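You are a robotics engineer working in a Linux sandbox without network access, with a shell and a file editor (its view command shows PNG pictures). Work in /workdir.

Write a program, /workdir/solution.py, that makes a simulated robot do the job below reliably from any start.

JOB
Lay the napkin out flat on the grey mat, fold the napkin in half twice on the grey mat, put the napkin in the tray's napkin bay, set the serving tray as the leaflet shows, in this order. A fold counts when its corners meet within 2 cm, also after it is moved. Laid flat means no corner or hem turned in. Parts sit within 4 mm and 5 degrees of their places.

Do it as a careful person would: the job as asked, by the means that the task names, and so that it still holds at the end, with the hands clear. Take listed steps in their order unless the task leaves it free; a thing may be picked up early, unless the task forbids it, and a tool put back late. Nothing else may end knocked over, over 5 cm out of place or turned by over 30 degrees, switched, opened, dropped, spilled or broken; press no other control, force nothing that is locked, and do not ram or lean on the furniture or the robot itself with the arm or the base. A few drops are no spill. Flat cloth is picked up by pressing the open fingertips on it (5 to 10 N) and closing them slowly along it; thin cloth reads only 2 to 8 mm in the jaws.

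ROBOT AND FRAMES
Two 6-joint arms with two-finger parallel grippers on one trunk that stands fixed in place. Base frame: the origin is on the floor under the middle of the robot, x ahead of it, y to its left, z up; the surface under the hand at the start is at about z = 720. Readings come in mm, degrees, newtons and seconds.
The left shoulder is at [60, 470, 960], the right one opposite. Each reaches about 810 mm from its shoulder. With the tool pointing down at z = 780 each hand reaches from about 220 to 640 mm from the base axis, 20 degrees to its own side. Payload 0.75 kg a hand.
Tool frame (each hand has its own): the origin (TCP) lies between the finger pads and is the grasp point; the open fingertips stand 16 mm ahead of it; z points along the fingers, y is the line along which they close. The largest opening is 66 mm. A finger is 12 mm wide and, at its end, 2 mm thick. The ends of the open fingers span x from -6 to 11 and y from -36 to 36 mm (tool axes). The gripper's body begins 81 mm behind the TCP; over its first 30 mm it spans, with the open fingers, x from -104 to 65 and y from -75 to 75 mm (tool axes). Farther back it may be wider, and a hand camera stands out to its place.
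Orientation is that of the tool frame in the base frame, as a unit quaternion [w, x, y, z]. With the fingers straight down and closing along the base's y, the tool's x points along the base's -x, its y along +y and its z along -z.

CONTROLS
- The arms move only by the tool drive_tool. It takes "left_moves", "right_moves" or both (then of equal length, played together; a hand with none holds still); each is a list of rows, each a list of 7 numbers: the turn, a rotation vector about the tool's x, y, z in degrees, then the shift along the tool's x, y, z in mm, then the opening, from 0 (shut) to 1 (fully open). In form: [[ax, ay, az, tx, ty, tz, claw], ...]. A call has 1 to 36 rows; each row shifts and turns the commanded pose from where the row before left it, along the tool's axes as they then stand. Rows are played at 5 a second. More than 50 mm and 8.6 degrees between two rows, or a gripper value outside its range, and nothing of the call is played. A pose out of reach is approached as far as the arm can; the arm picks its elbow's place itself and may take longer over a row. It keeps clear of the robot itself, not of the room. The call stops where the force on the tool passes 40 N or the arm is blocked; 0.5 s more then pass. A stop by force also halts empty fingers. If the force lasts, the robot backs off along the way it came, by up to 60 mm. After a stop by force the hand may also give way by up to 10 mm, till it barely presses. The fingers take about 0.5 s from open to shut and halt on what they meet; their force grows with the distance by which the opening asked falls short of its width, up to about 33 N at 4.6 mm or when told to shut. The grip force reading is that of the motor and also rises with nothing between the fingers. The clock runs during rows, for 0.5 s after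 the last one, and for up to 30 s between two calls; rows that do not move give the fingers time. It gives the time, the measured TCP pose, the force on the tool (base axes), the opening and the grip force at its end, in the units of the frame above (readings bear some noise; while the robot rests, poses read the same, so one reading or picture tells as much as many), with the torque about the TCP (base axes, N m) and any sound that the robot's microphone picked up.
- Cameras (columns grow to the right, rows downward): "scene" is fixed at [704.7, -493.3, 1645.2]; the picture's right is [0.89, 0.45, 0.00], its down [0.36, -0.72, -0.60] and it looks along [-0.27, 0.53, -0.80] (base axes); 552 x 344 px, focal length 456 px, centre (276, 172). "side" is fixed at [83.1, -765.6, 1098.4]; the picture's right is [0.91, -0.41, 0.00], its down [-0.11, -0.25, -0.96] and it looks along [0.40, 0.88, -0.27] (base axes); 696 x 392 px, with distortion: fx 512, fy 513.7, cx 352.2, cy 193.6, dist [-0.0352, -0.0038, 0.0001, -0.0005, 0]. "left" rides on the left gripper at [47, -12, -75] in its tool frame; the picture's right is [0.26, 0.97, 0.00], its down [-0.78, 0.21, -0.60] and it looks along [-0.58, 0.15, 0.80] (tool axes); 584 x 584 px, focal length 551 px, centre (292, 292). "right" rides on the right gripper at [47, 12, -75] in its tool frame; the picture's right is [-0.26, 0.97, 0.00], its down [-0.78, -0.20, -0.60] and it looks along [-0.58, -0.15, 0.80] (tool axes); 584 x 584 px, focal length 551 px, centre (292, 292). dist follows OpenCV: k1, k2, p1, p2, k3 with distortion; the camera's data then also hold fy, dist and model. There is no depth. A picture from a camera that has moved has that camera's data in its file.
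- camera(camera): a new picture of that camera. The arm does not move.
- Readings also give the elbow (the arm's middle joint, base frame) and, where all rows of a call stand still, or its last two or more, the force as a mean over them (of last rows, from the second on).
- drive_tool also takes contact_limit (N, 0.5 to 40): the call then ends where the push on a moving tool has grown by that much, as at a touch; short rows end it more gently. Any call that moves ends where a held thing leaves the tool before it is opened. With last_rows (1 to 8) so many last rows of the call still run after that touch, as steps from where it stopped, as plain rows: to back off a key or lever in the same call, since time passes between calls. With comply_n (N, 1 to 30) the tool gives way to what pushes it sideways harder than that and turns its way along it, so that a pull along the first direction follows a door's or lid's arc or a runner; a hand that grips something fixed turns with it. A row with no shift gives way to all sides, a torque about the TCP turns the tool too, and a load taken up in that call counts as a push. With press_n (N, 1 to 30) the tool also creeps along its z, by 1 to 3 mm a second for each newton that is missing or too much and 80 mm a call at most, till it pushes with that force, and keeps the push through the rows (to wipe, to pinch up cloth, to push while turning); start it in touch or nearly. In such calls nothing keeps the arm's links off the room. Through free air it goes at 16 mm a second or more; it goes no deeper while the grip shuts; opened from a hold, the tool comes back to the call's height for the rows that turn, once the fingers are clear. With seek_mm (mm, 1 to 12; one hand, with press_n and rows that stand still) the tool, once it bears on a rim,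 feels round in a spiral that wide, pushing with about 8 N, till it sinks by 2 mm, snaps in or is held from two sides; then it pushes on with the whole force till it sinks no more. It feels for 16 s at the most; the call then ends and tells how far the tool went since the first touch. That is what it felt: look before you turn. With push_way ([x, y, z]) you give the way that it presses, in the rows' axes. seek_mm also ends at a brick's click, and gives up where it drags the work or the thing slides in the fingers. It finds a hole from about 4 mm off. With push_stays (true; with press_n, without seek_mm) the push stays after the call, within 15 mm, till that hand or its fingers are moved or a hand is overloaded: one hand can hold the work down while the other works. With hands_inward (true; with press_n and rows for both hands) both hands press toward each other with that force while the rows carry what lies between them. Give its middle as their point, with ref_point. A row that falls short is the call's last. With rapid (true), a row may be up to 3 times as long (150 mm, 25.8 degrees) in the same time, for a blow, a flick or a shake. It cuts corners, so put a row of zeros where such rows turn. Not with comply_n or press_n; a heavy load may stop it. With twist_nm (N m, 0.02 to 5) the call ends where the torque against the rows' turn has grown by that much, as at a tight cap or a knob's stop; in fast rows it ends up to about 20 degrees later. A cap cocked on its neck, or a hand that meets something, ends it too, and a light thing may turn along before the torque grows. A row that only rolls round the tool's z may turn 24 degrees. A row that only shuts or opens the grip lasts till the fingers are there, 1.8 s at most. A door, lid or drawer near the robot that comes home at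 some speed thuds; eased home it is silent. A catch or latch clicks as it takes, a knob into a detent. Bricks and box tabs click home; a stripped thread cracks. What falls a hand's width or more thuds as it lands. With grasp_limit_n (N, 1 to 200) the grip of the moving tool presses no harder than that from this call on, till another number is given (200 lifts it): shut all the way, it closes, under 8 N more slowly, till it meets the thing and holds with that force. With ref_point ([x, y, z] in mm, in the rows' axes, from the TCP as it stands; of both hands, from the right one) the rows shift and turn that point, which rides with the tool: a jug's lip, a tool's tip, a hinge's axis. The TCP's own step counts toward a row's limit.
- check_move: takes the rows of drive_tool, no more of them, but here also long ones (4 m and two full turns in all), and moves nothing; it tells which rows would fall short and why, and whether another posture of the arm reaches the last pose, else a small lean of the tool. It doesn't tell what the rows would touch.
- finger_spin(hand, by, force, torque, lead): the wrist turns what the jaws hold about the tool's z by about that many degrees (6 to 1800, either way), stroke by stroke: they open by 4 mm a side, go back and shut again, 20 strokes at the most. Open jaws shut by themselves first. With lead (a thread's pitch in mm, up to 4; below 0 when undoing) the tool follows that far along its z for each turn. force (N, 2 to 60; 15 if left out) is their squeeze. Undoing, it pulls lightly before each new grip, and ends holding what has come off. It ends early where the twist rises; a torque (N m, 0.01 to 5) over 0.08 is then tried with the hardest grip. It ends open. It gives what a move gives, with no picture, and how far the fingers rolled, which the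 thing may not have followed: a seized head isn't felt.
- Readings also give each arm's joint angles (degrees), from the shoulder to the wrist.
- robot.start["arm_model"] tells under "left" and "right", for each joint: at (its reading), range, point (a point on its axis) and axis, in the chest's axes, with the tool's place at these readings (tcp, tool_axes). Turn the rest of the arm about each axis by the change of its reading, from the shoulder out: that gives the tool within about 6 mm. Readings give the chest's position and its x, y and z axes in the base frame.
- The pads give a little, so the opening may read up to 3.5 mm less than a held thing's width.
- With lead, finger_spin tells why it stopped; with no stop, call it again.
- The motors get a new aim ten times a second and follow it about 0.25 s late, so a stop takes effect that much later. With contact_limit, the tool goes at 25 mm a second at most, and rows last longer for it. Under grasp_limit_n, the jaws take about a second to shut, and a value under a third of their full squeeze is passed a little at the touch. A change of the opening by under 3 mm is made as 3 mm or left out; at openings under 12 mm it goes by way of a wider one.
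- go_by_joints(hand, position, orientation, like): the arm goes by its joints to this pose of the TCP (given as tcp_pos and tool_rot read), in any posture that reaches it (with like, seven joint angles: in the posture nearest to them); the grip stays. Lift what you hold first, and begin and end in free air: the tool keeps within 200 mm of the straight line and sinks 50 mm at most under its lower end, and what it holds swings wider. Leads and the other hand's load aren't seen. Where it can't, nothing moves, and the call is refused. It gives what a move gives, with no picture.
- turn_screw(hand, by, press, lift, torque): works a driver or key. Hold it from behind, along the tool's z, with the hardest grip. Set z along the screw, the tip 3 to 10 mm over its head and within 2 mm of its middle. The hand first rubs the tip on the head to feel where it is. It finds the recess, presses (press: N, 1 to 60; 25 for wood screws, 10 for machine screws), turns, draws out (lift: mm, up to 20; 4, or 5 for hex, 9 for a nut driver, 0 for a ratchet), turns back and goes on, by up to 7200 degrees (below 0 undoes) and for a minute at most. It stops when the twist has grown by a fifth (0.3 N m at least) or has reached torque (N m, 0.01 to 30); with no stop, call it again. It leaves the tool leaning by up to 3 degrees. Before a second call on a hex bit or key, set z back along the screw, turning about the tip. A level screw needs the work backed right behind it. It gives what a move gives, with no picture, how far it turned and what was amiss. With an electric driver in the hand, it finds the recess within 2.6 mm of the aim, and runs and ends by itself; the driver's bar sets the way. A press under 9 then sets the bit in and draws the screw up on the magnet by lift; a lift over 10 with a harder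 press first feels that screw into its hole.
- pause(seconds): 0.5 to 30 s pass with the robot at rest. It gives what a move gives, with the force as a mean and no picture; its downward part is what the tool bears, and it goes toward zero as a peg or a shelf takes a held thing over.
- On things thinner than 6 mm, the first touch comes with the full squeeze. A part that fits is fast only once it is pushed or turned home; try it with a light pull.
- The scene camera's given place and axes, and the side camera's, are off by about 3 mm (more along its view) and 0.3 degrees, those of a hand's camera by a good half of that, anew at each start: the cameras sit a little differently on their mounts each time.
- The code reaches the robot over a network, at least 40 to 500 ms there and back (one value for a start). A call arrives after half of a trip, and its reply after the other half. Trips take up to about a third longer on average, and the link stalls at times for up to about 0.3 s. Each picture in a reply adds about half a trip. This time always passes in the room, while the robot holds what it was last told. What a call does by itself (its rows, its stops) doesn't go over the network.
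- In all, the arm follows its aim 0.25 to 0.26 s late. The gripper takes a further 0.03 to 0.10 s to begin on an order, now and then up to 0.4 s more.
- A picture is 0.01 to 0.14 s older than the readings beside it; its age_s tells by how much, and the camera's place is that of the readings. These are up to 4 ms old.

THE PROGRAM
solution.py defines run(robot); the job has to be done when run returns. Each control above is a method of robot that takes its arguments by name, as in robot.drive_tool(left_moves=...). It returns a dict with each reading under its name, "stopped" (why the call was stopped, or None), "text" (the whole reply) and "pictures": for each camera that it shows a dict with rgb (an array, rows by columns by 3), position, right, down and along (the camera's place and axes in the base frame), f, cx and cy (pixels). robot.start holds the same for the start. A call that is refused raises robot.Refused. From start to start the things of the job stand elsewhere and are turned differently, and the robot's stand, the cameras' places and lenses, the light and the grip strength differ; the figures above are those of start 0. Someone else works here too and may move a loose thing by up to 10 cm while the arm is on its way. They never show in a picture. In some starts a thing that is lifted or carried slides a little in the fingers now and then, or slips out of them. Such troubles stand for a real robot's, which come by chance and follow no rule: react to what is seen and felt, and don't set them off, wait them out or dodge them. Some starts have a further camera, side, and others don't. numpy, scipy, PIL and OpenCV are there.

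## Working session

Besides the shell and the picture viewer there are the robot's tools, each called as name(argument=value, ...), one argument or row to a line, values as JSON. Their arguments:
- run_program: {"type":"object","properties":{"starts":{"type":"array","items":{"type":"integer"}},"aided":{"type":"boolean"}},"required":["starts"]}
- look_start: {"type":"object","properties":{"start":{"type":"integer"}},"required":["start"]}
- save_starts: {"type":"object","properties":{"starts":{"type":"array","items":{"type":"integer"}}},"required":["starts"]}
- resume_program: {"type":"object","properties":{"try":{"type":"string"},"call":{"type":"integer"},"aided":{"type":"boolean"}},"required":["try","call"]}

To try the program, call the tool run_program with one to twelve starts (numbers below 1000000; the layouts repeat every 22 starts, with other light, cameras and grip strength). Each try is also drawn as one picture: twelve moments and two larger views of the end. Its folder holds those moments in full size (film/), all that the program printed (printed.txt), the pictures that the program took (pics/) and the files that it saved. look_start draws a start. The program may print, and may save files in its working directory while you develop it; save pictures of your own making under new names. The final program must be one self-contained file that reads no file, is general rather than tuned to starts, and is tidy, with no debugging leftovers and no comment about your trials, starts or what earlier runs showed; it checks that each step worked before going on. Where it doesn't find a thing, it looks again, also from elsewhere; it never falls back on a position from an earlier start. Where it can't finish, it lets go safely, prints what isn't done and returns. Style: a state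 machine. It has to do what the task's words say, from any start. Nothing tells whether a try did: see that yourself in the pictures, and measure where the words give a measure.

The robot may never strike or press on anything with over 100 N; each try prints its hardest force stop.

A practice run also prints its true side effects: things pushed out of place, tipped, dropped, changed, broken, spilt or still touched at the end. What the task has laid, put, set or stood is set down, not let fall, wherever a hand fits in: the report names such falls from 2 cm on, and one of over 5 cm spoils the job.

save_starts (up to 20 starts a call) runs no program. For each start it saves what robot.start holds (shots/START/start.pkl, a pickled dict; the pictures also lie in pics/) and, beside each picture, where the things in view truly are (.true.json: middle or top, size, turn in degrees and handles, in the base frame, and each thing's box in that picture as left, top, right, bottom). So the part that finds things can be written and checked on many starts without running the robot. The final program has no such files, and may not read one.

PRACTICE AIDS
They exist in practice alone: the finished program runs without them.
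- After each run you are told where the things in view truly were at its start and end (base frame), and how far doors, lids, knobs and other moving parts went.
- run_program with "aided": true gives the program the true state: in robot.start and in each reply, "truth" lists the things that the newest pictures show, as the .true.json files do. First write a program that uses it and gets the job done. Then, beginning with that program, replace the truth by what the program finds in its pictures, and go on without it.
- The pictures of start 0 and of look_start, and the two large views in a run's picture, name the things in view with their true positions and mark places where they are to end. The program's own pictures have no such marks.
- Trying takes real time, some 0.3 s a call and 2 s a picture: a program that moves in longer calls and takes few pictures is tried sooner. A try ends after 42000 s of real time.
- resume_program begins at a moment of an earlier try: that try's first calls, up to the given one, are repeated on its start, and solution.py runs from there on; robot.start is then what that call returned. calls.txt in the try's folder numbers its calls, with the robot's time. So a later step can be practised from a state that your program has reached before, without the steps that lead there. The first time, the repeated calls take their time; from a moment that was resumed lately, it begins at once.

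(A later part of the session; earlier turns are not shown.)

```bash
cd /workdir; tail -c +20001 src/f_cloth.py
```

```text
h of its ends.
                stretches, way = stretches + 1, unit(short) * 50
                self.pull(napkin, way)
                self.pull(napkin, -way, moved=way)
            elif open_wide and turned[worst] <= 0:
                self.flat, self.wanted = napkin, None
                return "mark_hem"
            elif tugs < 2 and not open_wide:
                tugs, worst = tugs + 1, np.argmax(cuts + np.maximum(lacks, np.roll(lacks, -1)).clip(0))
                self.pull(napkin, unit(napkin.frame.middle - corners[worst]) * 80)
            else:
                break
            fetched = None
        raise Trouble("the napkin does not lie flat")

    def pinch_middle(self, spot, across, R, flat=True):
        """Pinch the napkin close by a spot on its middle line, which has a red stripe on one side and a light one on the other."""
        body, left = self.body, self.left
        if flat:
            body.go(left, (spot - R[:, 2] * TIP + 50 * UP, R, JAW), speed=180)
            _D.tag = 'line!'  #D
            red = red_stripe(body.view(left), spot + UP, across)
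            self.red_side = self.red_side or np.sign(red)
            log('   line off', round(wrap(red - self.red_side * CHECK / 4, CHECK), 1))  #D
            spot = spot + across * wrap(red - self.red_side * CHECK / 4, CHECK)
        body.pinch(left, spot, R, 40 if flat else 50, within=1.5)
        nap('pinched')  #D

    def mark_hem(self):
        """Pinch a crease into the middle of the left hem, so that it bends just there when the right one is raised."""
        body, left, corners = self.body, self.left, self.flat.corners()[0]
        self.crease, self.red_side = unit(corners[2:].mean(0) - corners[:2].mean(0)), None
        yaw, spot = bearing(self.crease), corners[2:].mean(0) - self.crease * 18
        # Each hem halves a stripe, and the opposite hem one of the other colour.
        for first, second, way in (("left", "right", yaw), ("far", "near", yaw - 90)):
            ends = [self.flat.extent(corners.mean(0) + heading(out) * 125, out)[1] for out in (way, way + 180)]
            self.red_hems[first] = abs(wrap(ends[0], CHECK)) < abs(wrap(ends[1], CHECK))
            self.red_hems[second] = not self.red_hems[first]
            log('   hems', first, wrap(np.array(ends), CHECK))  #D
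        self.turned_round = self.red_hems["left"] != self.red_hems["far"] and not self.turned_round
        if self.turned_round:
            self.wanted = corners[3]
            log('!! turned round')  #D
            return "lift_napkin"
        if left.can_stand(spot, yaw):
            self.pinch_middle(spot, np.cross(self.crease, UP), left.standing(spot, yaw))
            if V('stand', 1, 1, 0, 0):
                body.let_go(left)
            else:
                body.smooth_out(left, np.zeros(3))
        return "hand_over_hem"

    def hand_over_hem(self):
        """Pinch the middle of the right hem and give it, doubled, to the right hand."""
        body, left, right, crease = self.body, self.left, self.right, self.crease
        yaw, spot = bearing(crease), self.flat.corners()[0][:2].mean(0) + crease * 14
        self.pinch_middle(spot, np.cross(crease, UP), left.standing(spot, yaw - 180, 15))
        meeting = next(p for p in spot - np.outer(range(4, 500, 2), crease) if norm((p - right.shoulder)[:2]) < 766)
        raised, R = at(meeting, TABLE + 210), left.pose[1]
        grip, level, _ = right.pointing(raised - 22 * UP, yaw, 76)
        body.go_both([left.poised(at(spot, TABLE + 105), R), left.poised(at(spot, raised[2]), R), left.poised(raised, facing(yaw - 180, 35))],
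                     [(grip - level[:, 2] * gap, level, JAW) for gap in (170, 140, 100)], speed=110)
        body.settle(left, raised - left.pose[1][:, 2] * TIP, tries=1)
        nap('offered')  #D
        self.close_on(right, left.tips - 20 * UP - level[:, 2] * 3, level, level[:, 2] * 85)
        body.grip(left, 40, 2)
        body.go(left, (left.place + crease * 40 + 60 * UP, None, JAW))
        return "pinch_hem"

    def pinch_hem(self):
        """Pinch the middle of the left hem too; a pleat in it is first drawn out by a corner."""
        left, right = self.left, self.right
        for pulls in range(4):
            napkin = self.look_down(right.tips + self.crease * 250, beyond=right.tips[1] + 220)
            hem = napkin.hem(bearing(self.crease))
            lack, middle = NAPKIN - len(hem), len(hem) // 2
            log('   corners', hem[0], hem[-1], len(hem))  #D
            if lack > 150:
                break
            if -16 < lack < (32 if V('stand', 1, 1, 0, 0) else 16):
                ways = unit(hem[[middle - 50, middle + 10]] - hem[[middle - 10, middle + 50]])
                across = unit(ways.sum(0))
                spot = hem[middle] + np.cross(across, UP) * 17
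                self.pinch_middle(spot, across, left.standing(spot, bearing(across) + 90), flat=ways[0] @ ways[1] > 0.97 and not V('stand', 1, 1, 0, 0))
                return "fold_first"
            outs = unit(hem[[0, -1]] - hem[[-1, 0]])
            spots = np.array([hem[end * 34] + np.cross(unit(hem[end] - hem[end * 70]), UP) * 30 * end for end in (1, -1)])
            goals = spots + (outs + self.crease * 0.3) * (lack + 25)
            free = np.flatnonzero(self.pressable(spots) & self.pressable(goals))
            if pulls == 3 or lack < 0 or not len(free):
                break
            end = free[pulls % len(free)]
            self.body.slide(left, spots[end], goals[end])
        raise Trouble("the left hem does not lie open")

    def fold_first(self):
        """Lift the napkin by the line between the hands and draw it down taut, so that the halves lie on each other."""
        body, left, right = self.body, self.left, self.right
        far, near = right.within_reach(min(595, self.tray.middle[0] + 212), 762), right.within_reach(336, 712)
        way, span, rise = unit(near - far), NAPKIN - 55, 10
        crease = np.cross(way, UP)
        R = turn(0, 0, wrap(bearing(crease) - bearing(left.pose[1][:, 1]) + 90, 180)) @ left.pose[1]

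        def pair(share, height):
            grip = at(far + (near - far) * share, TABLE + height)
            lean = np.interp(height, (36, 58, 84), (48, 58, 72))
            ahead = span + TIP * np.sin(np.radians(lean))
            return left.poised(grip + crease * ahead + rise * UP, R), right.pointing(grip, bearing(crease), lean)

        level = right.tips + unit(at(left.tips - right.tips, 0)) * span + rise * UP
        body.go(left, left.poised(level, left.pose[1]), speed=130)
        body.go_both([left.poised(at(level, TABLE + 205 + rise), left.pose[1]), pair(0.0, 205)[0]],
                     [right.pointing(at(right.place, TABLE + 205), bearing(self.crease), 72), pair(0.0, 205)[1]], speed=130)
        body.wait(1.0)
        nap('hang'); log('   span', round(norm(left.tips - right.tips)), round(span), left.force, right.force, left.width, right.width)  #D
        keys = (0.03, 172), (0.18, 156), (0.42, 136), (0.62, 102), (0.8, 62), (0.93, 40), (1.0, 36)
        body.go_both(*zip(*[pair(*key) for key in keys]), speed=100)
        nap('laid')  #D
        if not left.holds or not right.holds:
            raise Trouble("the napkin slipped from a hand")
        body.grip(right, 30, 2)
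        body.go(right, *[(right.place - crease * back + up * UP, right.pose[1], None) for back, up in ((34, 4), (48, 75))], speed=130)
        body.go(right, self.rest(right), speed=230)
        nap('free')  #D
        body.go(left, left.poised(at(left.tips + way * 20, TABLE + 16), left.pose[1]), speed=80)
        body.let_go(left, way * 15)
        self.napkin_place, self.napkin_yaw = near + crease * NAPKIN / 2 - way * NAPKIN / 4, bearing(-way)
        return "settle_strip"

    def look_at_folded(self, size):
        """See the folded napkin, whose frame has its x axis pointing away from the last fold, and check its size."""
        napkin = self.look_down(self.napkin_place, 480, wide=size[1] > 300)
        frame = napkin.align(self.napkin_yaw)
        self.napkin_yaw = frame.yaw
        if np.abs(frame.size - size).max() > 40:
            raise Trouble("the fold is not straight")
        return napkin

    def strip_room(self, frame):
        """How much room is to spare, at the tightest place, for folding the strip where it lies."""
        shoulder = at(self.left.shoulder, TABLE)
        return np.min([self.clearance(frame.outline) - 6, -self.tray.margin(frame.place(45, -NAPKIN / 2)) - 62,
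                       568 - norm(frame.place(45, -NAPKIN / 2 - 150) - shoulder),
                       625 - norm(frame.place(45, NAPKIN / 2 + 120) - shoulder), frame.place(-NAPKIN / 4, 150)[..., 0] - 310], 0)

    def settle_strip(self):
        """Slide the folded strip wholly onto the mat, to where the hand can fold it."""
        for _ in range(5):
            self.strip = self.look_at_folded((NAPKIN / 2, NAPKIN))
            log('   room', round(self.strip_room(self.strip.frame)))  #D
            if self.strip_room(self.strip.frame) > 0:
                return "check_strip"
            self.shift(self.strip, (NAPKIN / 2, NAPKIN), lambda frame: -2 * np.minimum(self.strip_room(frame), 22))
        raise Trouble("the folded strip cannot be brought onto the mat")

    def overhang(self, napkin, spot, yaw, hem):
        """The folded napkin's length that way through a spot, and how far it reaches past the hem of its top layer."""
        length, end = napkin.extent(spot, yaw)
        return length, wrap(end - 10 - (0 if self.red_hems[hem] else CHECK / 2), CHECK) + 10

    def check_strip(self):
        """Check that the corners meet at both ends of the strip."""
        frame, self.strip_gaps = self.strip.frame, {}
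        for hem, side in (("right", -1), ("left", 1)):
            spot = frame.place(frame.size[0] / 2 - 56, side * (frame.size[1] / 2 - 56))
            width, bare = self.overhang(self.strip, spot, frame.yaw, "far")
            if width + 0.5 * bare < 174 and self.visits["check_strip"] < 4:
                # The crease has flopped back onto the strip.
                log('   flopped', hem, round(width))  #D
                self.body.wipe(self.left, frame.place(frame.size[0] / 2 + 180 - 2 * width, side * 160, CLOTH), -heading(frame.yaw), 25)
                return "settle_strip"
            self.strip_gaps[hem] = np.array([self.overhang(self.strip, spot, frame.yaw + 90 * side, hem)[1], max(bare, 2 * width - NAPKIN, 2 * (178 - width))])
            log('   strip', hem, round(width), round(bare), self.strip_gaps[hem])  #D
        rel('strip', heading(frame.yaw + 90))  #D
        if max(map(norm, self.strip_gaps.values())) > O('strip', 16):
            raise Trouble("the corners of the first fold do not meet")
        return "take_end"

    def take_edge(self, spot, way, depth, slant, least):
        """Raise an arch in the edge that faces against that way, and close on all its layers; returns where it was taken."""
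        body, left, side = self.body, self.left, np.cross(way, UP)
        R = left.standing(spot + way * 26, bearing(way))
        self.level = body.arch(left, spot + way * 26, R)
        body.go(left, (left.place + 55 * UP - way * 25 + side * 12, R, JAW))
        _D.tag = 'arch!'  #D
        mouth = arch_mouth(body.view(left), at(spot + side * 8, TABLE), way) + side * 2.5
        body.scoop(left, at(mouth, self.level + 1.5), way, depth, slant)
        body.check_grip(left, least, -way * 25)
        return mouth

    def take_end(self):
        """Take the strip's right end near its corners."""
        corners, edge = self.strip.corners()[0], self.strip.hem(self.strip.frame.yaw + 180)
        way = unit(edge[20:170].mean(0) - edge[-170:-20].mean(0))
        rel('start', way)  #D
        end, goal = (corners[first] + unit(corners[last] - corners[first]) * 137 for first, last in ((0, 1), (3, 2)))
        mouth = self.take_edge(end, way, 10, 45, 1.55)
        self.fold = mouth, way, (goal - mouth) @ way, 4 + 0.4 * (end - mouth) @ np.cross(way, UP)
        return "fold_second"

    def fold_second(self):
        """Carry the strip's right end over onto its left one, turned so that the side that is not held trails."""
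        body, left, (mouth, way, length, aside) = self.body, self.left, self.fold

        def stop(run, height, pitch, yaw=0.0):
            spot = mouth + (way + np.cross(way, UP) * aside / length) * run
            return left.poised(at(spot, TABLE + height), facing(bearing(way) - 90 + yaw, 0, pitch))

        body.go(left, stop(25, 40, 36), speed=100); pic(body, left, 'lifted')  #D
        keys = (75, 75, 20, 0), (190, 165, 0, 25), (250, 130, -15, 25), (308, 72, -30, 12)
        body.go(left, *[stop(*key) for key in keys], speed=100)
        pic(body, left, 'nearly')  #D
        body.trace(left, [stop(*key)[:2] for key in np.linspace(keys[-1], (length - 16, 18, -34, 0), 7)[1:]])
        nap('laid2'); rel('laid', way); log('   tips', round((left.tips - mouth) @ way - length), round((left.tips - mouth) @ np.cross(way, UP)), round(left.tips[2]), round(length))  #D
        pic(body, left, 'landed')  #D
        body.let_go(left, way * 25)
        self.napkin_place, self.napkin_yaw = self.strip.frame.middle + way * NAPKIN / 4, bearing(way)
        self.flaps = 0
        return "check_square"

    def look_at_square(self, level):
        """See the twice folded napkin from four sides; returns its frame and its heights on a grid from its inmost corner."""
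        left, views = self.left, []
        out = heading(left.azimuth(self.napkin_place))
        for back, aside in ((60, -60), (160, 0), (60, 60)):
            eyes = [self.napkin_place + 350 * UP - out * (back + more) + np.cross(UP, out) * aside for more in range(0, 300, 20)]
            stops = filter(None, (left.sighting(eye, self.napkin_place, bearing(out)) for eye in eyes))
            self.body.go(left, next(stops, None) or left.overlooking(self.napkin_place, 400), speed=230)
            _D.tag = 'stereo'  #D
            views.append(self.body.view(left))
        self.body.go(left, left.overlooking(self.napkin_place, 450, (0, 90, -90, 155, -155)), speed=230)
        _D.tag = 'stereo'  #D
        views.append(self.body.view(left))
        self.square = Lying(views + views[-1:] * 3, level + 5)      # the view from straight above outvotes the others
        frame = self.square.align(self.napkin_yaw)
        self.napkin_place, self.napkin_yaw = frame.middle, frame.yaw
        steps = np.arange(0, NAPKIN / 2, CELL)
        for e in (-25, 25): self.body.go(left, left.overlooking(frame.place(78 + e, e - 78), 250, (0, 90, -90, 155, -155)), speed=230); pic(self.body, left, 'close')  #D
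        nap('square', False); rel('end', heading(frame.yaw)); log('   frame', frame.middle, frame.size, round(frame.yaw))  #D
        return frame, relief(views, frame.place(steps - frame.size[0] / 2, frame.size[1] / 2 - steps[:, None], level))

    def corner_gap(self, heights):
        """How far apart the four corners of the folded napkin lie, at the most."""
        frame = self.square.frame
        spot = frame.place(frame.size[0] / 2 - 48, 48 - frame.size[1] / 2)
        length, bare_end = self.overhang(self.square, spot, frame.yaw, "right")
        width, bare_side = self.overhang(self.square, spot, frame.yaw - 90, "near")
        gap = np.hypot(max(bare_end + self.strip_gaps["right"][0], 2 * (length - 185)), max(bare_side, 1.4 * (width - 184)))
        log('   GAP', round(gap), 'true', max(gaps()) if _D.truth else '', np.round([length, bare_end, width, bare_side]), 'inside', np.percentile(heights[28:-4, 25:-4], (50, 90, 98)), 'corner', np.median(heights[-12:-4, -12:-4]))  #D
        return gap

    def check_square(self):
        """Check that the halves lie flat on each other; the corner that was not held may lie turned back on top."""
        frame, heights = self.look_at_square(TABLE)
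        steps = np.arange(len(heights)) * CELL
        rise = (heights - np.minimum.accumulate(np.where(steps > 24, heights, np.inf), 1))[:, steps < 110]
        raised = (rise.max(1) > 7) & (steps < 168)
        row = np.flatnonzero(~raised & (steps >= 90))[0] - 13
        if steps[row] > 64 and self.flaps < 3:
            crest = rise[row].argmax()
            edge = np.flatnonzero(rise[row, :crest] < rise[row, crest] / 2)[-1]
            self.flap = steps[edge], steps[row], heights[row, crest] - rise[row, crest]
            log('   flap', np.array(self.flap), heights[row, 10:55].astype(int).tolist())  #D
            return "open_flap"
        if self.corner_gap(heights) > O('square', 24):
            raise Trouble("the corners of the second fold do not meet")
        return "stow"

    def open_flap(self):
        """Take the turned corner by its hem and lay it out."""
        body, left, frame, (u, v, base) = self.body, self.left, self.square.frame, self.flap
        self.flaps += 1

        def place(u, v, height):
            return frame.place(u - frame.size[0] / 2, frame.size[1] / 2 - v, TABLE + height)

        body.nip(left, place(u + 11, v - 3, base + 3), facing(frame.yaw - 72, 0, 6), 44)
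        first, last = np.array([u + 11, v - 3, base + 3, 18, 6]), np.array([np.hypot(u, v) + 2, 28, 14, 88, -42])
        arc = np.array([10, 6, 0.45 * norm((last - first)[:2]), 0, 0])
        keys = [first + (last - first) * (1 - np.cos(angle)) / 2 + arc * np.sin(angle) for angle in np.linspace(0, np.pi, 13)[1:]]
        for stretch in (keys[:-2], keys[-2:]):
            body.trace(left, [left.poised(place(*key[:3]), facing(frame.yaw - 90 + key[3], 0, key[4]))[:2] for key in stretch])
        pic(body, left, 'opened'); log('   arc', round(arc[2]), 'end', left.tips - place(*last[:3]))  #D
        nap('laid3')  #D
        body.let_go(left, heading(frame.yaw + 90) * 25)
        return "check_square"

    def stow(self):
        """Take the folded napkin by its fold and draw it over the tray's rim into the bay, as far as the hand reaches."""
        body, left, frame, bay = self.body, self.left, self.square.frame, self.bay
        edge, way = frame.place(-frame.size[0] / 2, 0, self.level), heading(frame.yaw)
        if self.visits["stow"] == 1:
            body.scoop(left, edge - 0.5 * UP, way, 18, 55)
            body.check_grip(left, 2.15, -way * 25)
        else:
            self.take_edge(at(edge, CLOTH), way, 18, 55, 2.15)
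        nap('pinched3'); rel('pinched', way)  #D
        ys = np.arange(min(bay.own(edge)[1] - 60, 250), -91, -5)
        last = ys[norm((bay.place(0, ys) - left.shoulder)[:, :2]) < 672][-1]
        stops = [left.poised(at(edge - way * 10, TABLE + 55), facing(frame.yaw - 90, 0, 30))]
        stops += [left.poised(bay.place(0, y, TABLE + height), facing(bay.yaw, 0, 25))
                  for y, height in ((ys[0], 62), (135, 68), ((135 + last) / 2, 58), (last, 24))]
        body.go(left, *stops, speed=90)
        nap('in')  #D
        body.let_go(left)
        self.napkin_place, self.napkin_yaw, self.nudges = bay.place(0, last + 85), bay.yaw + 90, 0
        return "check_bay"

    def check_bay(self):
        """Slide the napkin until it lies wholly in the bay."""
        body, bay = self.body, self.bay
        frame, heights = self.look_at_square(BAY_FLOOR)
        log('   bay margin', round(bay.margin(self.square.outline).min()), bay.own(frame.middle), round(frame.yaw - 90 - bay.yaw), np.percentile(heights[15:-8, 25:-8], (50, 90, 98)))  #D
        if bay.margin(self.square.outline).min() > 3 or self.nudges > 3:
            if self.corner_gap(heights) > O('bay', 17):
                raise Trouble("the corners have shifted on the way to the bay")
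            return "find_parts"
        way = bay.middle - frame.middle
        spot = frame.middle + unit(way) * 52 + (BAY_FLOOR + 2 - TABLE) * UP
        arm, self.nudges = self.nearest_arm(spot + way), self.nudges + 1
        body.go(body.other(arm), self.rest(body.other(arm)), speed=230)
        body.slide(arm, spot, spot + way)
        body.go(arm, self.rest(arm), speed=230)
        return "check_bay"
```

```bash
cd /workdir; cat src/d_cloth_sight.py src/h_job.py src/c_plan.py
```

```text
# ------------------------------------------------------- seeing the napkin

NAPKIN = 372.0      # length of a hem
CHECK = NAPKIN / 12.5   # period of its pattern


def redness(rgb):
    r, g, b = np.moveaxis(rgb / (rgb.sum(-1, keepdims=True) + 40), -1, 0)
    return r - g - 1.6 * np.abs(g - b - 0.004) - np.maximum(g - b - 0.025, 0)


def checks(red):
    """The red checks of the napkin and the pink ones that adjoin them."""
    pink = cv2.morphologyEx((red > 0.028).astype(np.uint8), cv2.MORPH_OPEN, disc(3))
    strong = cv2.morphologyEx((red > 0.085).astype(np.uint8), cv2.MORPH_OPEN, disc(3))
    _, labels = cv2.connectedComponents(pink)
    return np.isin(labels, np.unique(labels[(strong > 0) & (pink > 0)])).astype(np.uint8)


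def outline_in(view, distance):
    """Where a picture shows the napkin (1), something else (0) or nothing that can be told (-1)."""
    per_mm = view.focal[0] / distance
    mask = cv2.morphologyEx(checks(redness(balanced(view))), cv2.MORPH_CLOSE, disc(24 * per_mm))
    mask = cv2.dilate(mask, disc(6 * per_mm)).astype(np.int8)
    mask[view.free() == 0] = -1
    return mask


def sample(image, pixels, outside):
    u = np.round(pixels).astype(int)
    inside = (u >= 0).all(-1) & (u < image.shape[1::-1]).all(-1)
    return np.where(inside, image[np.where(inside, u[..., 1], 0), np.where(inside, u[..., 0], 0)], outside)


def red_stripe(view, spot, way):
    """How far that way from a spot the middle of the nearest red stripe lies."""
    steps, rows = np.arange(-44.0, 45.0), np.arange(-30.0, 31.0, 2)[:, None]
    red = view.shows(redness(balanced(view)), spot + rows[..., None] * np.cross(way, UP) + steps[:, None] * way)
    weights = np.isfinite(red) * np.cos(steps / 90 * np.pi) ** 2 * np.cos(rows / 64 * np.pi) + 1e-9
    red = np.clip(np.nan_to_num(red), 0, 0.25)
    wave = ((red - np.average(red, 1, weights, keepdims=True)) * weights).sum(0) @ np.exp(-2j * np.pi / CHECK * steps)
    return -CHECK * np.angle(wave) / (2 * np.pi)


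def arch_mouth(view, spot, way):
    """The shadow under an arch in a hem that runs across that way, close by the spot."""
    points = spot + np.arange(-26.0, 17.0)[:, None, None] * way + np.arange(-28.0, 29.0)[:, None] * np.cross(way, UP)
    light = cv2.GaussianBlur(np.nan_to_num(view.shows(view.rgb[..., 0], points), nan=255), (0, 0), 3)
    log('   mouth', points.reshape(-1, 3)[light.argmin()] - spot, round(light.min() / np.median(light[0]), 2))  #D
    if light.min() > 0.8 * np.median(light[0]):
        raise Trouble("the hem did not rise")
    return points.reshape(-1, 3)[light.argmin()]


def relief(views, points):
    """How high over a grid of points the views agree best on the pattern."""
    images, heights, misfits = [np.log(balanced(view) + 20) for view in views], np.arange(-4.0, 40), []
    with warnings.catch_warnings(action="ignore"):
        for height in heights:
            layers = np.array([view.shows(image, points + height * UP) for view, image in zip(views, images)])
            layers -= np.nanmean(layers + 0 * layers.sum(0), (1, 2), keepdims=True)
            misfits.append(cv2.GaussianBlur(np.fmin(np.sqrt(np.nanvar(layers, 0, ddof=1).sum(-1)), 0.3), (0, 0), 2))
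    return ndimage.median_filter(heights[np.argmin(misfits, 0)], 5)


class Hanging:
    """The lower end of the hanging napkin, carved out by its outlines in several views."""

    def __init__(self, views, grip):
        self.views = views
        self.masks = [outline_in(view, norm(view.eye[:2] - grip[:2])) for view in views]
        span = np.arange(-170, 171, 4.0)
        grid = np.stack(np.meshgrid(grip[0] + span, grip[1] + span, np.arange(max(grip[2] - 600, TABLE + 40), grip[2] - 80, 4.0),
                                    indexing="ij"), -1)
        votes = np.array([sample(mask, view.project(grid), -1) for view, mask in zip(views, self.masks)])
        labels, _ = ndimage.label((votes != 0).all(0) & ((votes > 0).sum(0) >= 2), np.ones((3, 3, 3)))
        sizes = np.bincount(labels.ravel(), minlength=2)[1:]
        log('   voxels', sorted(sizes)[-3:])  #D
        if sizes.max() < 200:
            raise Trouble("the napkin is not seen hanging from the hand")
        self.tip = self.lowest(grid[np.isin(labels, 1 + np.flatnonzero(sizes > 0.05 * sizes.max()))])
        # Seen edge-on, the very tip is too thin to show, so one view may miss it.
        self.tip = self.lowest(grid[(norm(grid - self.tip) < 38) & ((votes > 0).sum(0) >= 2)])
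        self.sure = all(sample(mask, view.project(self.tip - 12 * UP), -1) >= 0 for view, mask in zip(views, self.masks))

    @staticmethod
    def lowest(points):
        points = points[points[:, 2] < points[:, 2].min() + 3]
        return points[np.argmin(norm(points - np.median(points, 0)))] + UP

    def section(self, height):
        """The middle of the napkin that far above its tip, and the way from there to one of its hems."""
        middle = self.tip
        for level in np.linspace(0, height, int(height / 6) + 1)[1:]:
            middle = at(middle, self.tip[2] + level)
            acrosses, middles, halves = [], [], []
            steps = np.arange(-level * 1.5 - 15, level * 1.5 + 15)
            for view, mask in zip(self.views, self.masks):
                across = unit(np.cross(UP, middle - view.eye))
                runs, count = ndimage.label(sample(mask, view.project(middle + steps[:, None] * across), -1) > 0)
                if count:
                    run = steps[runs == runs[runs > 0][np.argmin(np.abs(steps[runs > 0]))]]
                    acrosses.append(across[:2])
                    middles.append(run.mean())
                    halves.append(max(np.ptp(run) / 2 - 3, 0))
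            if len(acrosses) < 2:
                raise Trouble("the napkin's tip is not seen clearly")
            middle = middle + at(np.linalg.lstsq(acrosses, middles, rcond=None)[0], 0)
        ways = np.array([heading(a) for a in range(0, 180, 3)])
        shares = np.abs(ways[:, :2] @ np.transpose(acrosses))
        lengths = np.minimum(shares @ halves / (shares ** 2).sum(1), 1.1 * height)
        best = np.argmin(norm(shares * lengths[:, None] - halves))
        return middle, ways[best] * lengths[best]


class Lying:
    """The outline and pattern of the napkin where it lies, from views above it."""

    def __init__(self, views, level=TABLE + 1):
        self.level, points = level, plan(level)
        images = [balanced(view) for view in views]
        self.red = mosaic(views, map(redness, images), points)
        pink, strong = (cv2.morphologyEx((self.red > least).astype(np.uint8), cv2.MORPH_OPEN, disc(3))
                        for least in (0.026, 0.085))
        pink &= cv2.dilate(strong, disc(44 / CELL))
        labels, _ = ndimage.label(cv2.morphologyEx(pink, cv2.MORPH_CLOSE, disc(34 / CELL)))
        sizes = np.bincount(labels.ravel(), minlength=2)[1:] * CELL ** 2
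        if sizes.max() < 0.04 * NAPKIN ** 2:
            raise Trouble("the napkin is not seen")
        self.mask = self.with_white_checks(labels == 1 + sizes.argmax(), mosaic(views, [rgb.min(-1) for rgb in images], points))
        self.share = self.mask.sum() * CELL ** 2 / NAPKIN ** 2
        self.points = points[self.mask]
        self.outline = points[self.mask & ~ndimage.binary_erosion(self.mask)]
        self.hidden = points[self.mask & ndimage.binary_dilation(np.isnan(self.red), iterations=3)]
        middle, size, yaw = cv2.minAreaRect(self.outline[:, :2].astype(np.float32))
        self.frame = Frame(middle, wrap(yaw, 90), np.array(size if abs(wrap(yaw, 180)) < 45 else size[::-1]) + CELL)

    @staticmethod
    def with_white_checks(mask, light):
        """Add the light patches on the border of the coloured checks, unless they reach far out as the table does."""
        gap = ndimage.distance_transform_edt(~mask) * CELL
        ground = smoothed(np.where((gap > 14) & (gap < 30), light, np.nan), 10)
        patches, _ = ndimage.label((gap > 0) & (light > 1.3 * ground) & (light > 0.5 * np.nanpercentile(light[mask], 80)))
        mask = mask | ~np.isin(patches, [0, *np.unique(patches[gap > 20])])
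        labels, _ = ndimage.label(cv2.morphologyEx(mask.astype(np.uint8), cv2.MORPH_OPEN, disc(3)))
        return ndimage.binary_fill_holes(labels == 1 + np.bincount(labels.ravel())[1:].argmax())

    def depth(self, spots):
        """How far inside the outline the spots lie."""
        cells = np.moveaxis(np.asarray(spots)[..., :2] - PLAN_CORNER, -1, 0) / CELL
        return ndimage.map_coordinates(ndimage.distance_transform_edt(self.mask) * CELL, cells.reshape(2, -1), order=1)

    def stripes(self, spot, yaws, reach=36.0):
        """Strength and phase, as complex numbers, of the stripes that cross each yaw round a spot."""
        offsets, red = self.points - at(spot, self.level), np.nan_to_num(np.clip(self.red[self.mask], 0, 0.25))
        near = norm(offsets) < reach
        if not near.any():
            raise Trouble("the napkin lies out of shape")
        weights = np.cos(norm(offsets[near]) / reach * np.pi / 2)
        red = (red[near] - np.average(red[near], weights=weights)) * weights / weights.sum()
        return np.exp(-2j * np.pi / CHECK * np.array([heading(yaw) for yaw in yaws]) @ offsets[near].T) @ red

    def threads(self, spot, yaws, reach=36.0):
        """That one of the yaws along which the threads run round a spot."""
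        return yaws[np.argmax(np.abs(self.stripes(spot, yaws, reach)) + np.abs(self.stripes(spot, yaws + 90, reach)))]

    def extent(self, spot, yaw):
        """The length along the thread through a spot that runs about that way, and how far past a red stripe's middle it ends."""
        yaw = self.threads(spot, yaw + np.arange(-12, 12.1, 0.5), 44)
        runs, sides = Frame(spot, yaw, self.frame.size).own(self.points).T
        lanes = [runs[np.abs(sides - side) < 1.5] for side in range(-15, 16, 3)]
        near, far = np.median([(lane.min(initial=0), lane.max(initial=0)) for lane in lanes], 0)
        return far - near, far + CHECK * np.angle(self.stripes(spot, [yaw], 44)[0]) / (2 * np.pi)

    def corner(self, outward):
        """The corner that points about that way: its place, the ways of its hems and how much is cut off it."""
        point = self.outline[np.argmax(self.outline @ heading(outward))]
        near = self.points[norm(self.points - point) < 50]
        yaw = self.threads(near.mean(0), bearing(near.mean(0) - point) - 45 + np.arange(-30.0, 31.0))
        hems = heading([yaw, yaw + 90])
        place = at((np.min(near @ hems.T, 0) - CELL / 2) @ hems, self.level)
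        return place, hems, norm(self.outline - place).min()

    def has_like_hems(self, corner, hems):
        """Whether both hems of a corner run along stripes of the same colour."""
        first, second = self.stripes(corner + hems.sum(0) * 46, bearing(-hems), 44)
        return abs(np.angle(first / second)) < 1.1

    def corners(self):
        """What corner() tells, for all four in the order of the frame's."""
        return [np.array(values) for values in zip(*[self.corner(self.frame.yaw + angle) for angle in (-135, -45, 45, 135)])]

    def hem(self, outward):
        """A point for each millimetre of the hem that faces that way, from its right end on."""
        first, last = (self.corner(outward + angle)[0] for angle in (-55, 55))
        along = unit(last - first)
        out = np.cross(along, UP)
        runs, rises = (self.outline - first) @ along, (self.outline - first) @ out
        steps = np.arange(30, norm(last - first) - 25, 15)
        knots = np.array([first, *(first + along * step + out * rises[np.abs(runs - step) < 4].max() for step in steps), last])
        done = np.concatenate([[0], np.cumsum(norm(np.diff(knots, axis=0)))])
        return np.stack([np.interp(np.arange(done[-1]), done, column) for column in knots.T], -1)

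    def align(self, yaw):
        """Take the side that is nearest to that yaw for the frame's x axis."""
        quarters = round((yaw - self.frame.yaw) / 90)
        self.frame = Frame(self.frame.middle, self.frame.yaw + 90 * quarters, np.roll(self.frame.size, quarters))
        return self.frame


# ------------------------------------------------------------------ the job

# For each pair of survey pictures and each hand: place, lean and yaw.
SURVEY = [(((300, 330, 1080), -10, -30), ((230, -280, 1050), -5, 10)),
          (((250, 170, 1060), 0, 10), ((330, -330, 1020), -15, 60)),
          (((430, 330, 980), -15, -95), ((260, -170, 940), 5, -20)),
          (((330, 110, 940), 15, -40), ((470, -330, 960), 0, 110)),
          (((300, 420, 1150), -15, -5), ((300, -40, 1030), 5, 20)),
          (((480, 380, 1200), -25, 100), ((380, -60, 930), 25, 70)),
          (((400, 30, 960), 20, 0), ((300, -400, 1000), 0, 30)),
          (((480, 120, 1000), 10, -130), ((380, -330, 900), 15, 40))]

# Where the job goes on after a trouble in each state.
FALLBACK = dict(survey="survey", find_napkin="find_napkin", lift_napkin="find_napkin", pass_tip="take_hem", take_hem="take_hem",
                lay_double="take_hem", take_neighbour="take_hem", lay_flat="take_hem", spread="lift_napkin",
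                mark_hem="spread", hand_over_hem="spread", pinch_hem="spread", fold_first="spread", settle_strip="lift_napkin", check_strip="lift_napkin", take_end="settle_strip",
                fold_second="settle_strip", check_square="lift_napkin", open_flap="check_square", stow="check_square", check_bay="lift_napkin",
                find_parts="find_parts", choose_way="find_parts", aim_at_seat="find_parts", take_part="find_parts",
                carry_part="put_back", seat_part="put_back", stand_part="put_back", put_back="find_parts",
                check_part="find_parts", press_cap="find_parts", check_tray="find_parts")
# How often these states are tried before the napkin is taken up anew.
TRIES = dict(pass_tip=8, take_hem=12, spread=3, settle_strip=6, check_square=7)


class Job(NapkinSteps, TraySteps):
    """The state machine."""

    def __init__(self, body):
        self.body, self.left, self.right = body, body.left, body.right
        self.tray = self.mat = self.napkin_place = None
        self.napkin_yaw, self.red_hems, self.turned_round = 0.0, {}, False
        self.troubles, self.fallback, self.visits = 0, "survey", Counter()
        self.missed, self.wanted = np.zeros(3), None
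        self.parts = all_parts()

    @property
    def bay(self):
        return Frame(self.tray.place(-40, 0), self.tray.yaw, (232, 250))

    def survey(self):
        """Look at the table from many sides, calibrate the arms by it and find the tray and the mat."""
        body, views = self.body, []
        for left, right in SURVEY:
            body.go_both([self.left.aim(*left, JAW)], [self.right.aim(*right, JAW)], speed=240)
            views += [body.view(arm) for arm in body.arms]
        miss, rays = calibrate(body.arms, views)
        if miss > 0.6 or min(rays) < 100:
            raise Trouble("the hands' pictures do not fit together")
        self.tray = find_tray(views)
        self.mat = find_mat(views, self.tray)
        self.napkin_place = Lying(views, TABLE + 25).frame.middle
        body.move({arm: [arm.aim((490, 190 * arm.side, 960), 20)] for arm in body.arms})
        for arm in body.arms:
            body.feel_friction(arm)
        return "lift_napkin"

    def free_hands(self, keeper=None):
        """Set down what the hands hold, but for the keeper, and raise them."""
        body = self.body
        for arm in body.arms:
            if arm is keeper:
                continue
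            if arm.holds and not keeper:
                out = at(arm.place - arm.shoulder, 0)
                spot = arm.shoulder + unit(out) * min(norm(out), 710)
                if arm.place[2] > TABLE + 250:
                    spot = arm.within_reach(420, 700 if arm is self.right else 400)
                body.go(arm, (at(spot, min(arm.place[2], TABLE + 60)), None, None), speed=130)
            body.grip(arm, JAW, 2)
            body.go(arm, arm.aim(at(arm.place + [0, 60 * arm.side, 0], max(arm.place[2], TABLE + 200)), 40))

    def recover(self):
        """Make ready for the state that follows a trouble."""
        holder = next((arm for arm in self.body.arms if arm.holds), None)
        if self.fallback == "put_back" and self.part.is_in(self.move[0]):
            return self.fallback
        if self.fallback in ("find_parts", "put_back"):
            for arm in self.body.arms:
                if arm.opening == 0:
                    self.body.grip(arm, min(arm.width + 14, JAW), 2)
            return "find_parts"
        if self.fallback == "take_hem" and holder:
            self.free_hands(holder)
            if holder.place[2] < TABLE + 500:
                nearer = holder.place + unit(at(holder.shoulder - holder.place, 0)) * 90
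                self.body.go(holder, holder.aim(at(nearer, TABLE + 540), 80))
            return self.fallback
        self.free_hands()
        return "lift_napkin" if self.fallback == "take_hem" else self.fallback

    def run(self, state="survey"):
        while state and self.troubles <= O('troubles', 40):
            _D.state = state; _D.tag = ''; save_state(self, state); log(f'== {state} t={_D.now} real={time.time() - _D.t0:.0f}')  #D
            if state == O('until', None) and _D.calls > _D.begun: return  #D
            self.visits[state] += 1
            if self.visits[state] > TRIES.get(state, np.inf):
                log('!!', state, 'too often')  #D
                self.troubles, self.fallback, state = self.troubles + 1, "lift_napkin", "recover"
            try:
                state = getattr(self, state)()
            except (Trouble, self.body.robot.Refused) as trouble:
                print(f"{state}: {trouble}")
                log('!!', state, trouble)  #D
                self.troubles, self.fallback, state = self.troubles + 1, FALLBACK.get(state, self.fallback), "recover"


# ------------------------------------------------------ the table from above

CELL = 2.0
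PLAN_CORNER, PLAN_CELLS = np.array([130.0, -560.0]), (390, 740)
MAT_SIZE, TRAY_SIZE = np.array([540.0, 560.0]), np.array([330.0, 270.0])
TRAY_TOP, BAY_FLOOR = TABLE + 20, TABLE + 6


def plan(level):
    """A grid of points over the table: rows run along x, columns along y."""
    cells = np.moveaxis(np.indices(PLAN_CELLS), 0, -1)
    return np.dstack([PLAN_CORNER + cells * CELL, np.full(PLAN_CELLS, level)])


def mosaic(views, images, points):
    """What most of the views show at the points."""
    with warnings.catch_warnings(action="ignore"):
        return np.nanmedian([view.shows(image, points) for view, image in zip(views, images)], 0)


def disc(size):
    size = max(int(size), 1) | 1
    return cv2.getStructuringElement(cv2.MORPH_ELLIPSE, (size, size))


def smoothed(layer, reach):
    """The mean of the known cells round each cell of a plan."""
    known = np.isfinite(layer)
    total, weight = (cv2.GaussianBlur(np.where(known, values, 0).astype(np.float32), (0, 0), reach / CELL) for values in (layer, 1))
    return total / np.where(weight > 0, weight, np.nan)


def balanced(view):
    """The picture, smoothed a little and rid of its colour cast."""
    rgb = cv2.GaussianBlur(view.rgb.astype(np.float32), (0, 0), 0.9)
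    pixels = rgb[view.free() > 0][::7]
    pixels = pixels[(pixels.max(1) < 245) & (pixels.min(1) > 45) & (pixels.min(1) > 0.72 * pixels.max(1))]
    cast = np.median(pixels / pixels.mean(1, keepdims=True), 0) if len(pixels) > 500 else 1.0
    return rgb / np.float32(cast)


class Frame:
    """A rectangle on the table, or an array of them."""

    def __init__(self, middle, yaw, size):
        self.middle, self.yaw, self.size = at(middle, TABLE), yaw, np.asarray(size)

    def place(self, x, y, z=TABLE):
        x, y = np.asarray(x)[..., None], np.asarray(y)[..., None]
        return at(self.middle + heading(self.yaw) * x + heading(self.yaw + 90) * y, z)

    def own(self, points):
        return ((np.asarray(points) - self.middle) @ turn(0, 0, self.yaw))[..., :2]

    def margin(self, points):
        """How far the points lie inside the rectangle."""
        return (self.size / 2 - np.abs(self.own(points))).min(-1)

    @property
    def corners(self):
        return np.stack([self.place(*(self.size / 2 * signs)) for signs in ([-1, -1], [1, -1], [1, 1], [-1, 1])], -2)

    @property
    def outline(self):
        return np.concatenate(np.linspace(self.corners, np.roll(self.corners, 1, -2), 8, endpoint=False), -2)

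    @classmethod
    def found(cls, evidence, size, yaws):
        """The rectangle of that size whose border has the most evidence inside and the least outside."""
        known = np.isfinite(evidence)
        evidence = np.where(known, evidence, np.mean(evidence[known])).astype(np.float32)
        reach = int(norm(size) / 2 / CELL) + 8
        offsets = np.dstack([*np.indices((2 * reach + 1,) * 2) - reach, np.zeros((2 * reach + 1,) * 2)]) * CELL
        fits = []
        for yaw in yaws:
            margin = cls(np.zeros(2), yaw, size).margin(offsets)
            ring = np.clip(margin / CELL, -1, 1) * (np.abs(margin) < 10)
            scores = cv2.filter2D(evidence, -1, (2 * ring / np.abs(ring).sum()).astype(np.float32))
            scores[:int(size.min() / 2 / CELL)] = 0
            cell = np.unravel_index(scores.argmax(), scores.shape)
            fits.append((scores[cell], cls(PLAN_CORNER + CELL * np.array(cell), yaw, size)))
        return max(fits, key=lambda fit: fit[0])


def brownness(rgb):
    r, g, b = np.moveaxis(rgb, -1, 0)
    return np.clip((r - b - 2 * np.maximum(np.abs(g - (0.35 * r + 0.65 * b)) - 0.15 * (r - b), 0)) / (r + g + b + 20) / 0.13, 0, 1)


def find_tray(views):
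    evidence = mosaic(views, [brownness(balanced(view)) for view in views], plan(TRAY_TOP - 4))
    _, tray = Frame.found(evidence, TRAY_SIZE, np.arange(-42, 43, 3))
    score, tray = Frame.found(evidence, TRAY_SIZE, tray.yaw + np.arange(-2, 2.1, 0.5))
    if score < 0.3:
        raise Trouble("the tray is not seen")
    return tray


def find_mat(views, tray):
    dark = mosaic(views, [-np.log(balanced(view).mean(2) + 30) for view in views], plan(TABLE))
    dark[tray.margin(plan(TABLE)) > -25] = np.nan
    score, mat = Frame.found(np.clip((dark - smoothed(dark, 16)) / 0.1, -1, 1), MAT_SIZE, np.arange(-6, 7, 2))
    log('   mat', mat.middle, round(score, 2))  #D
    if score < 0.35:
        raise Trouble("the mat is not seen")
    return mat
```

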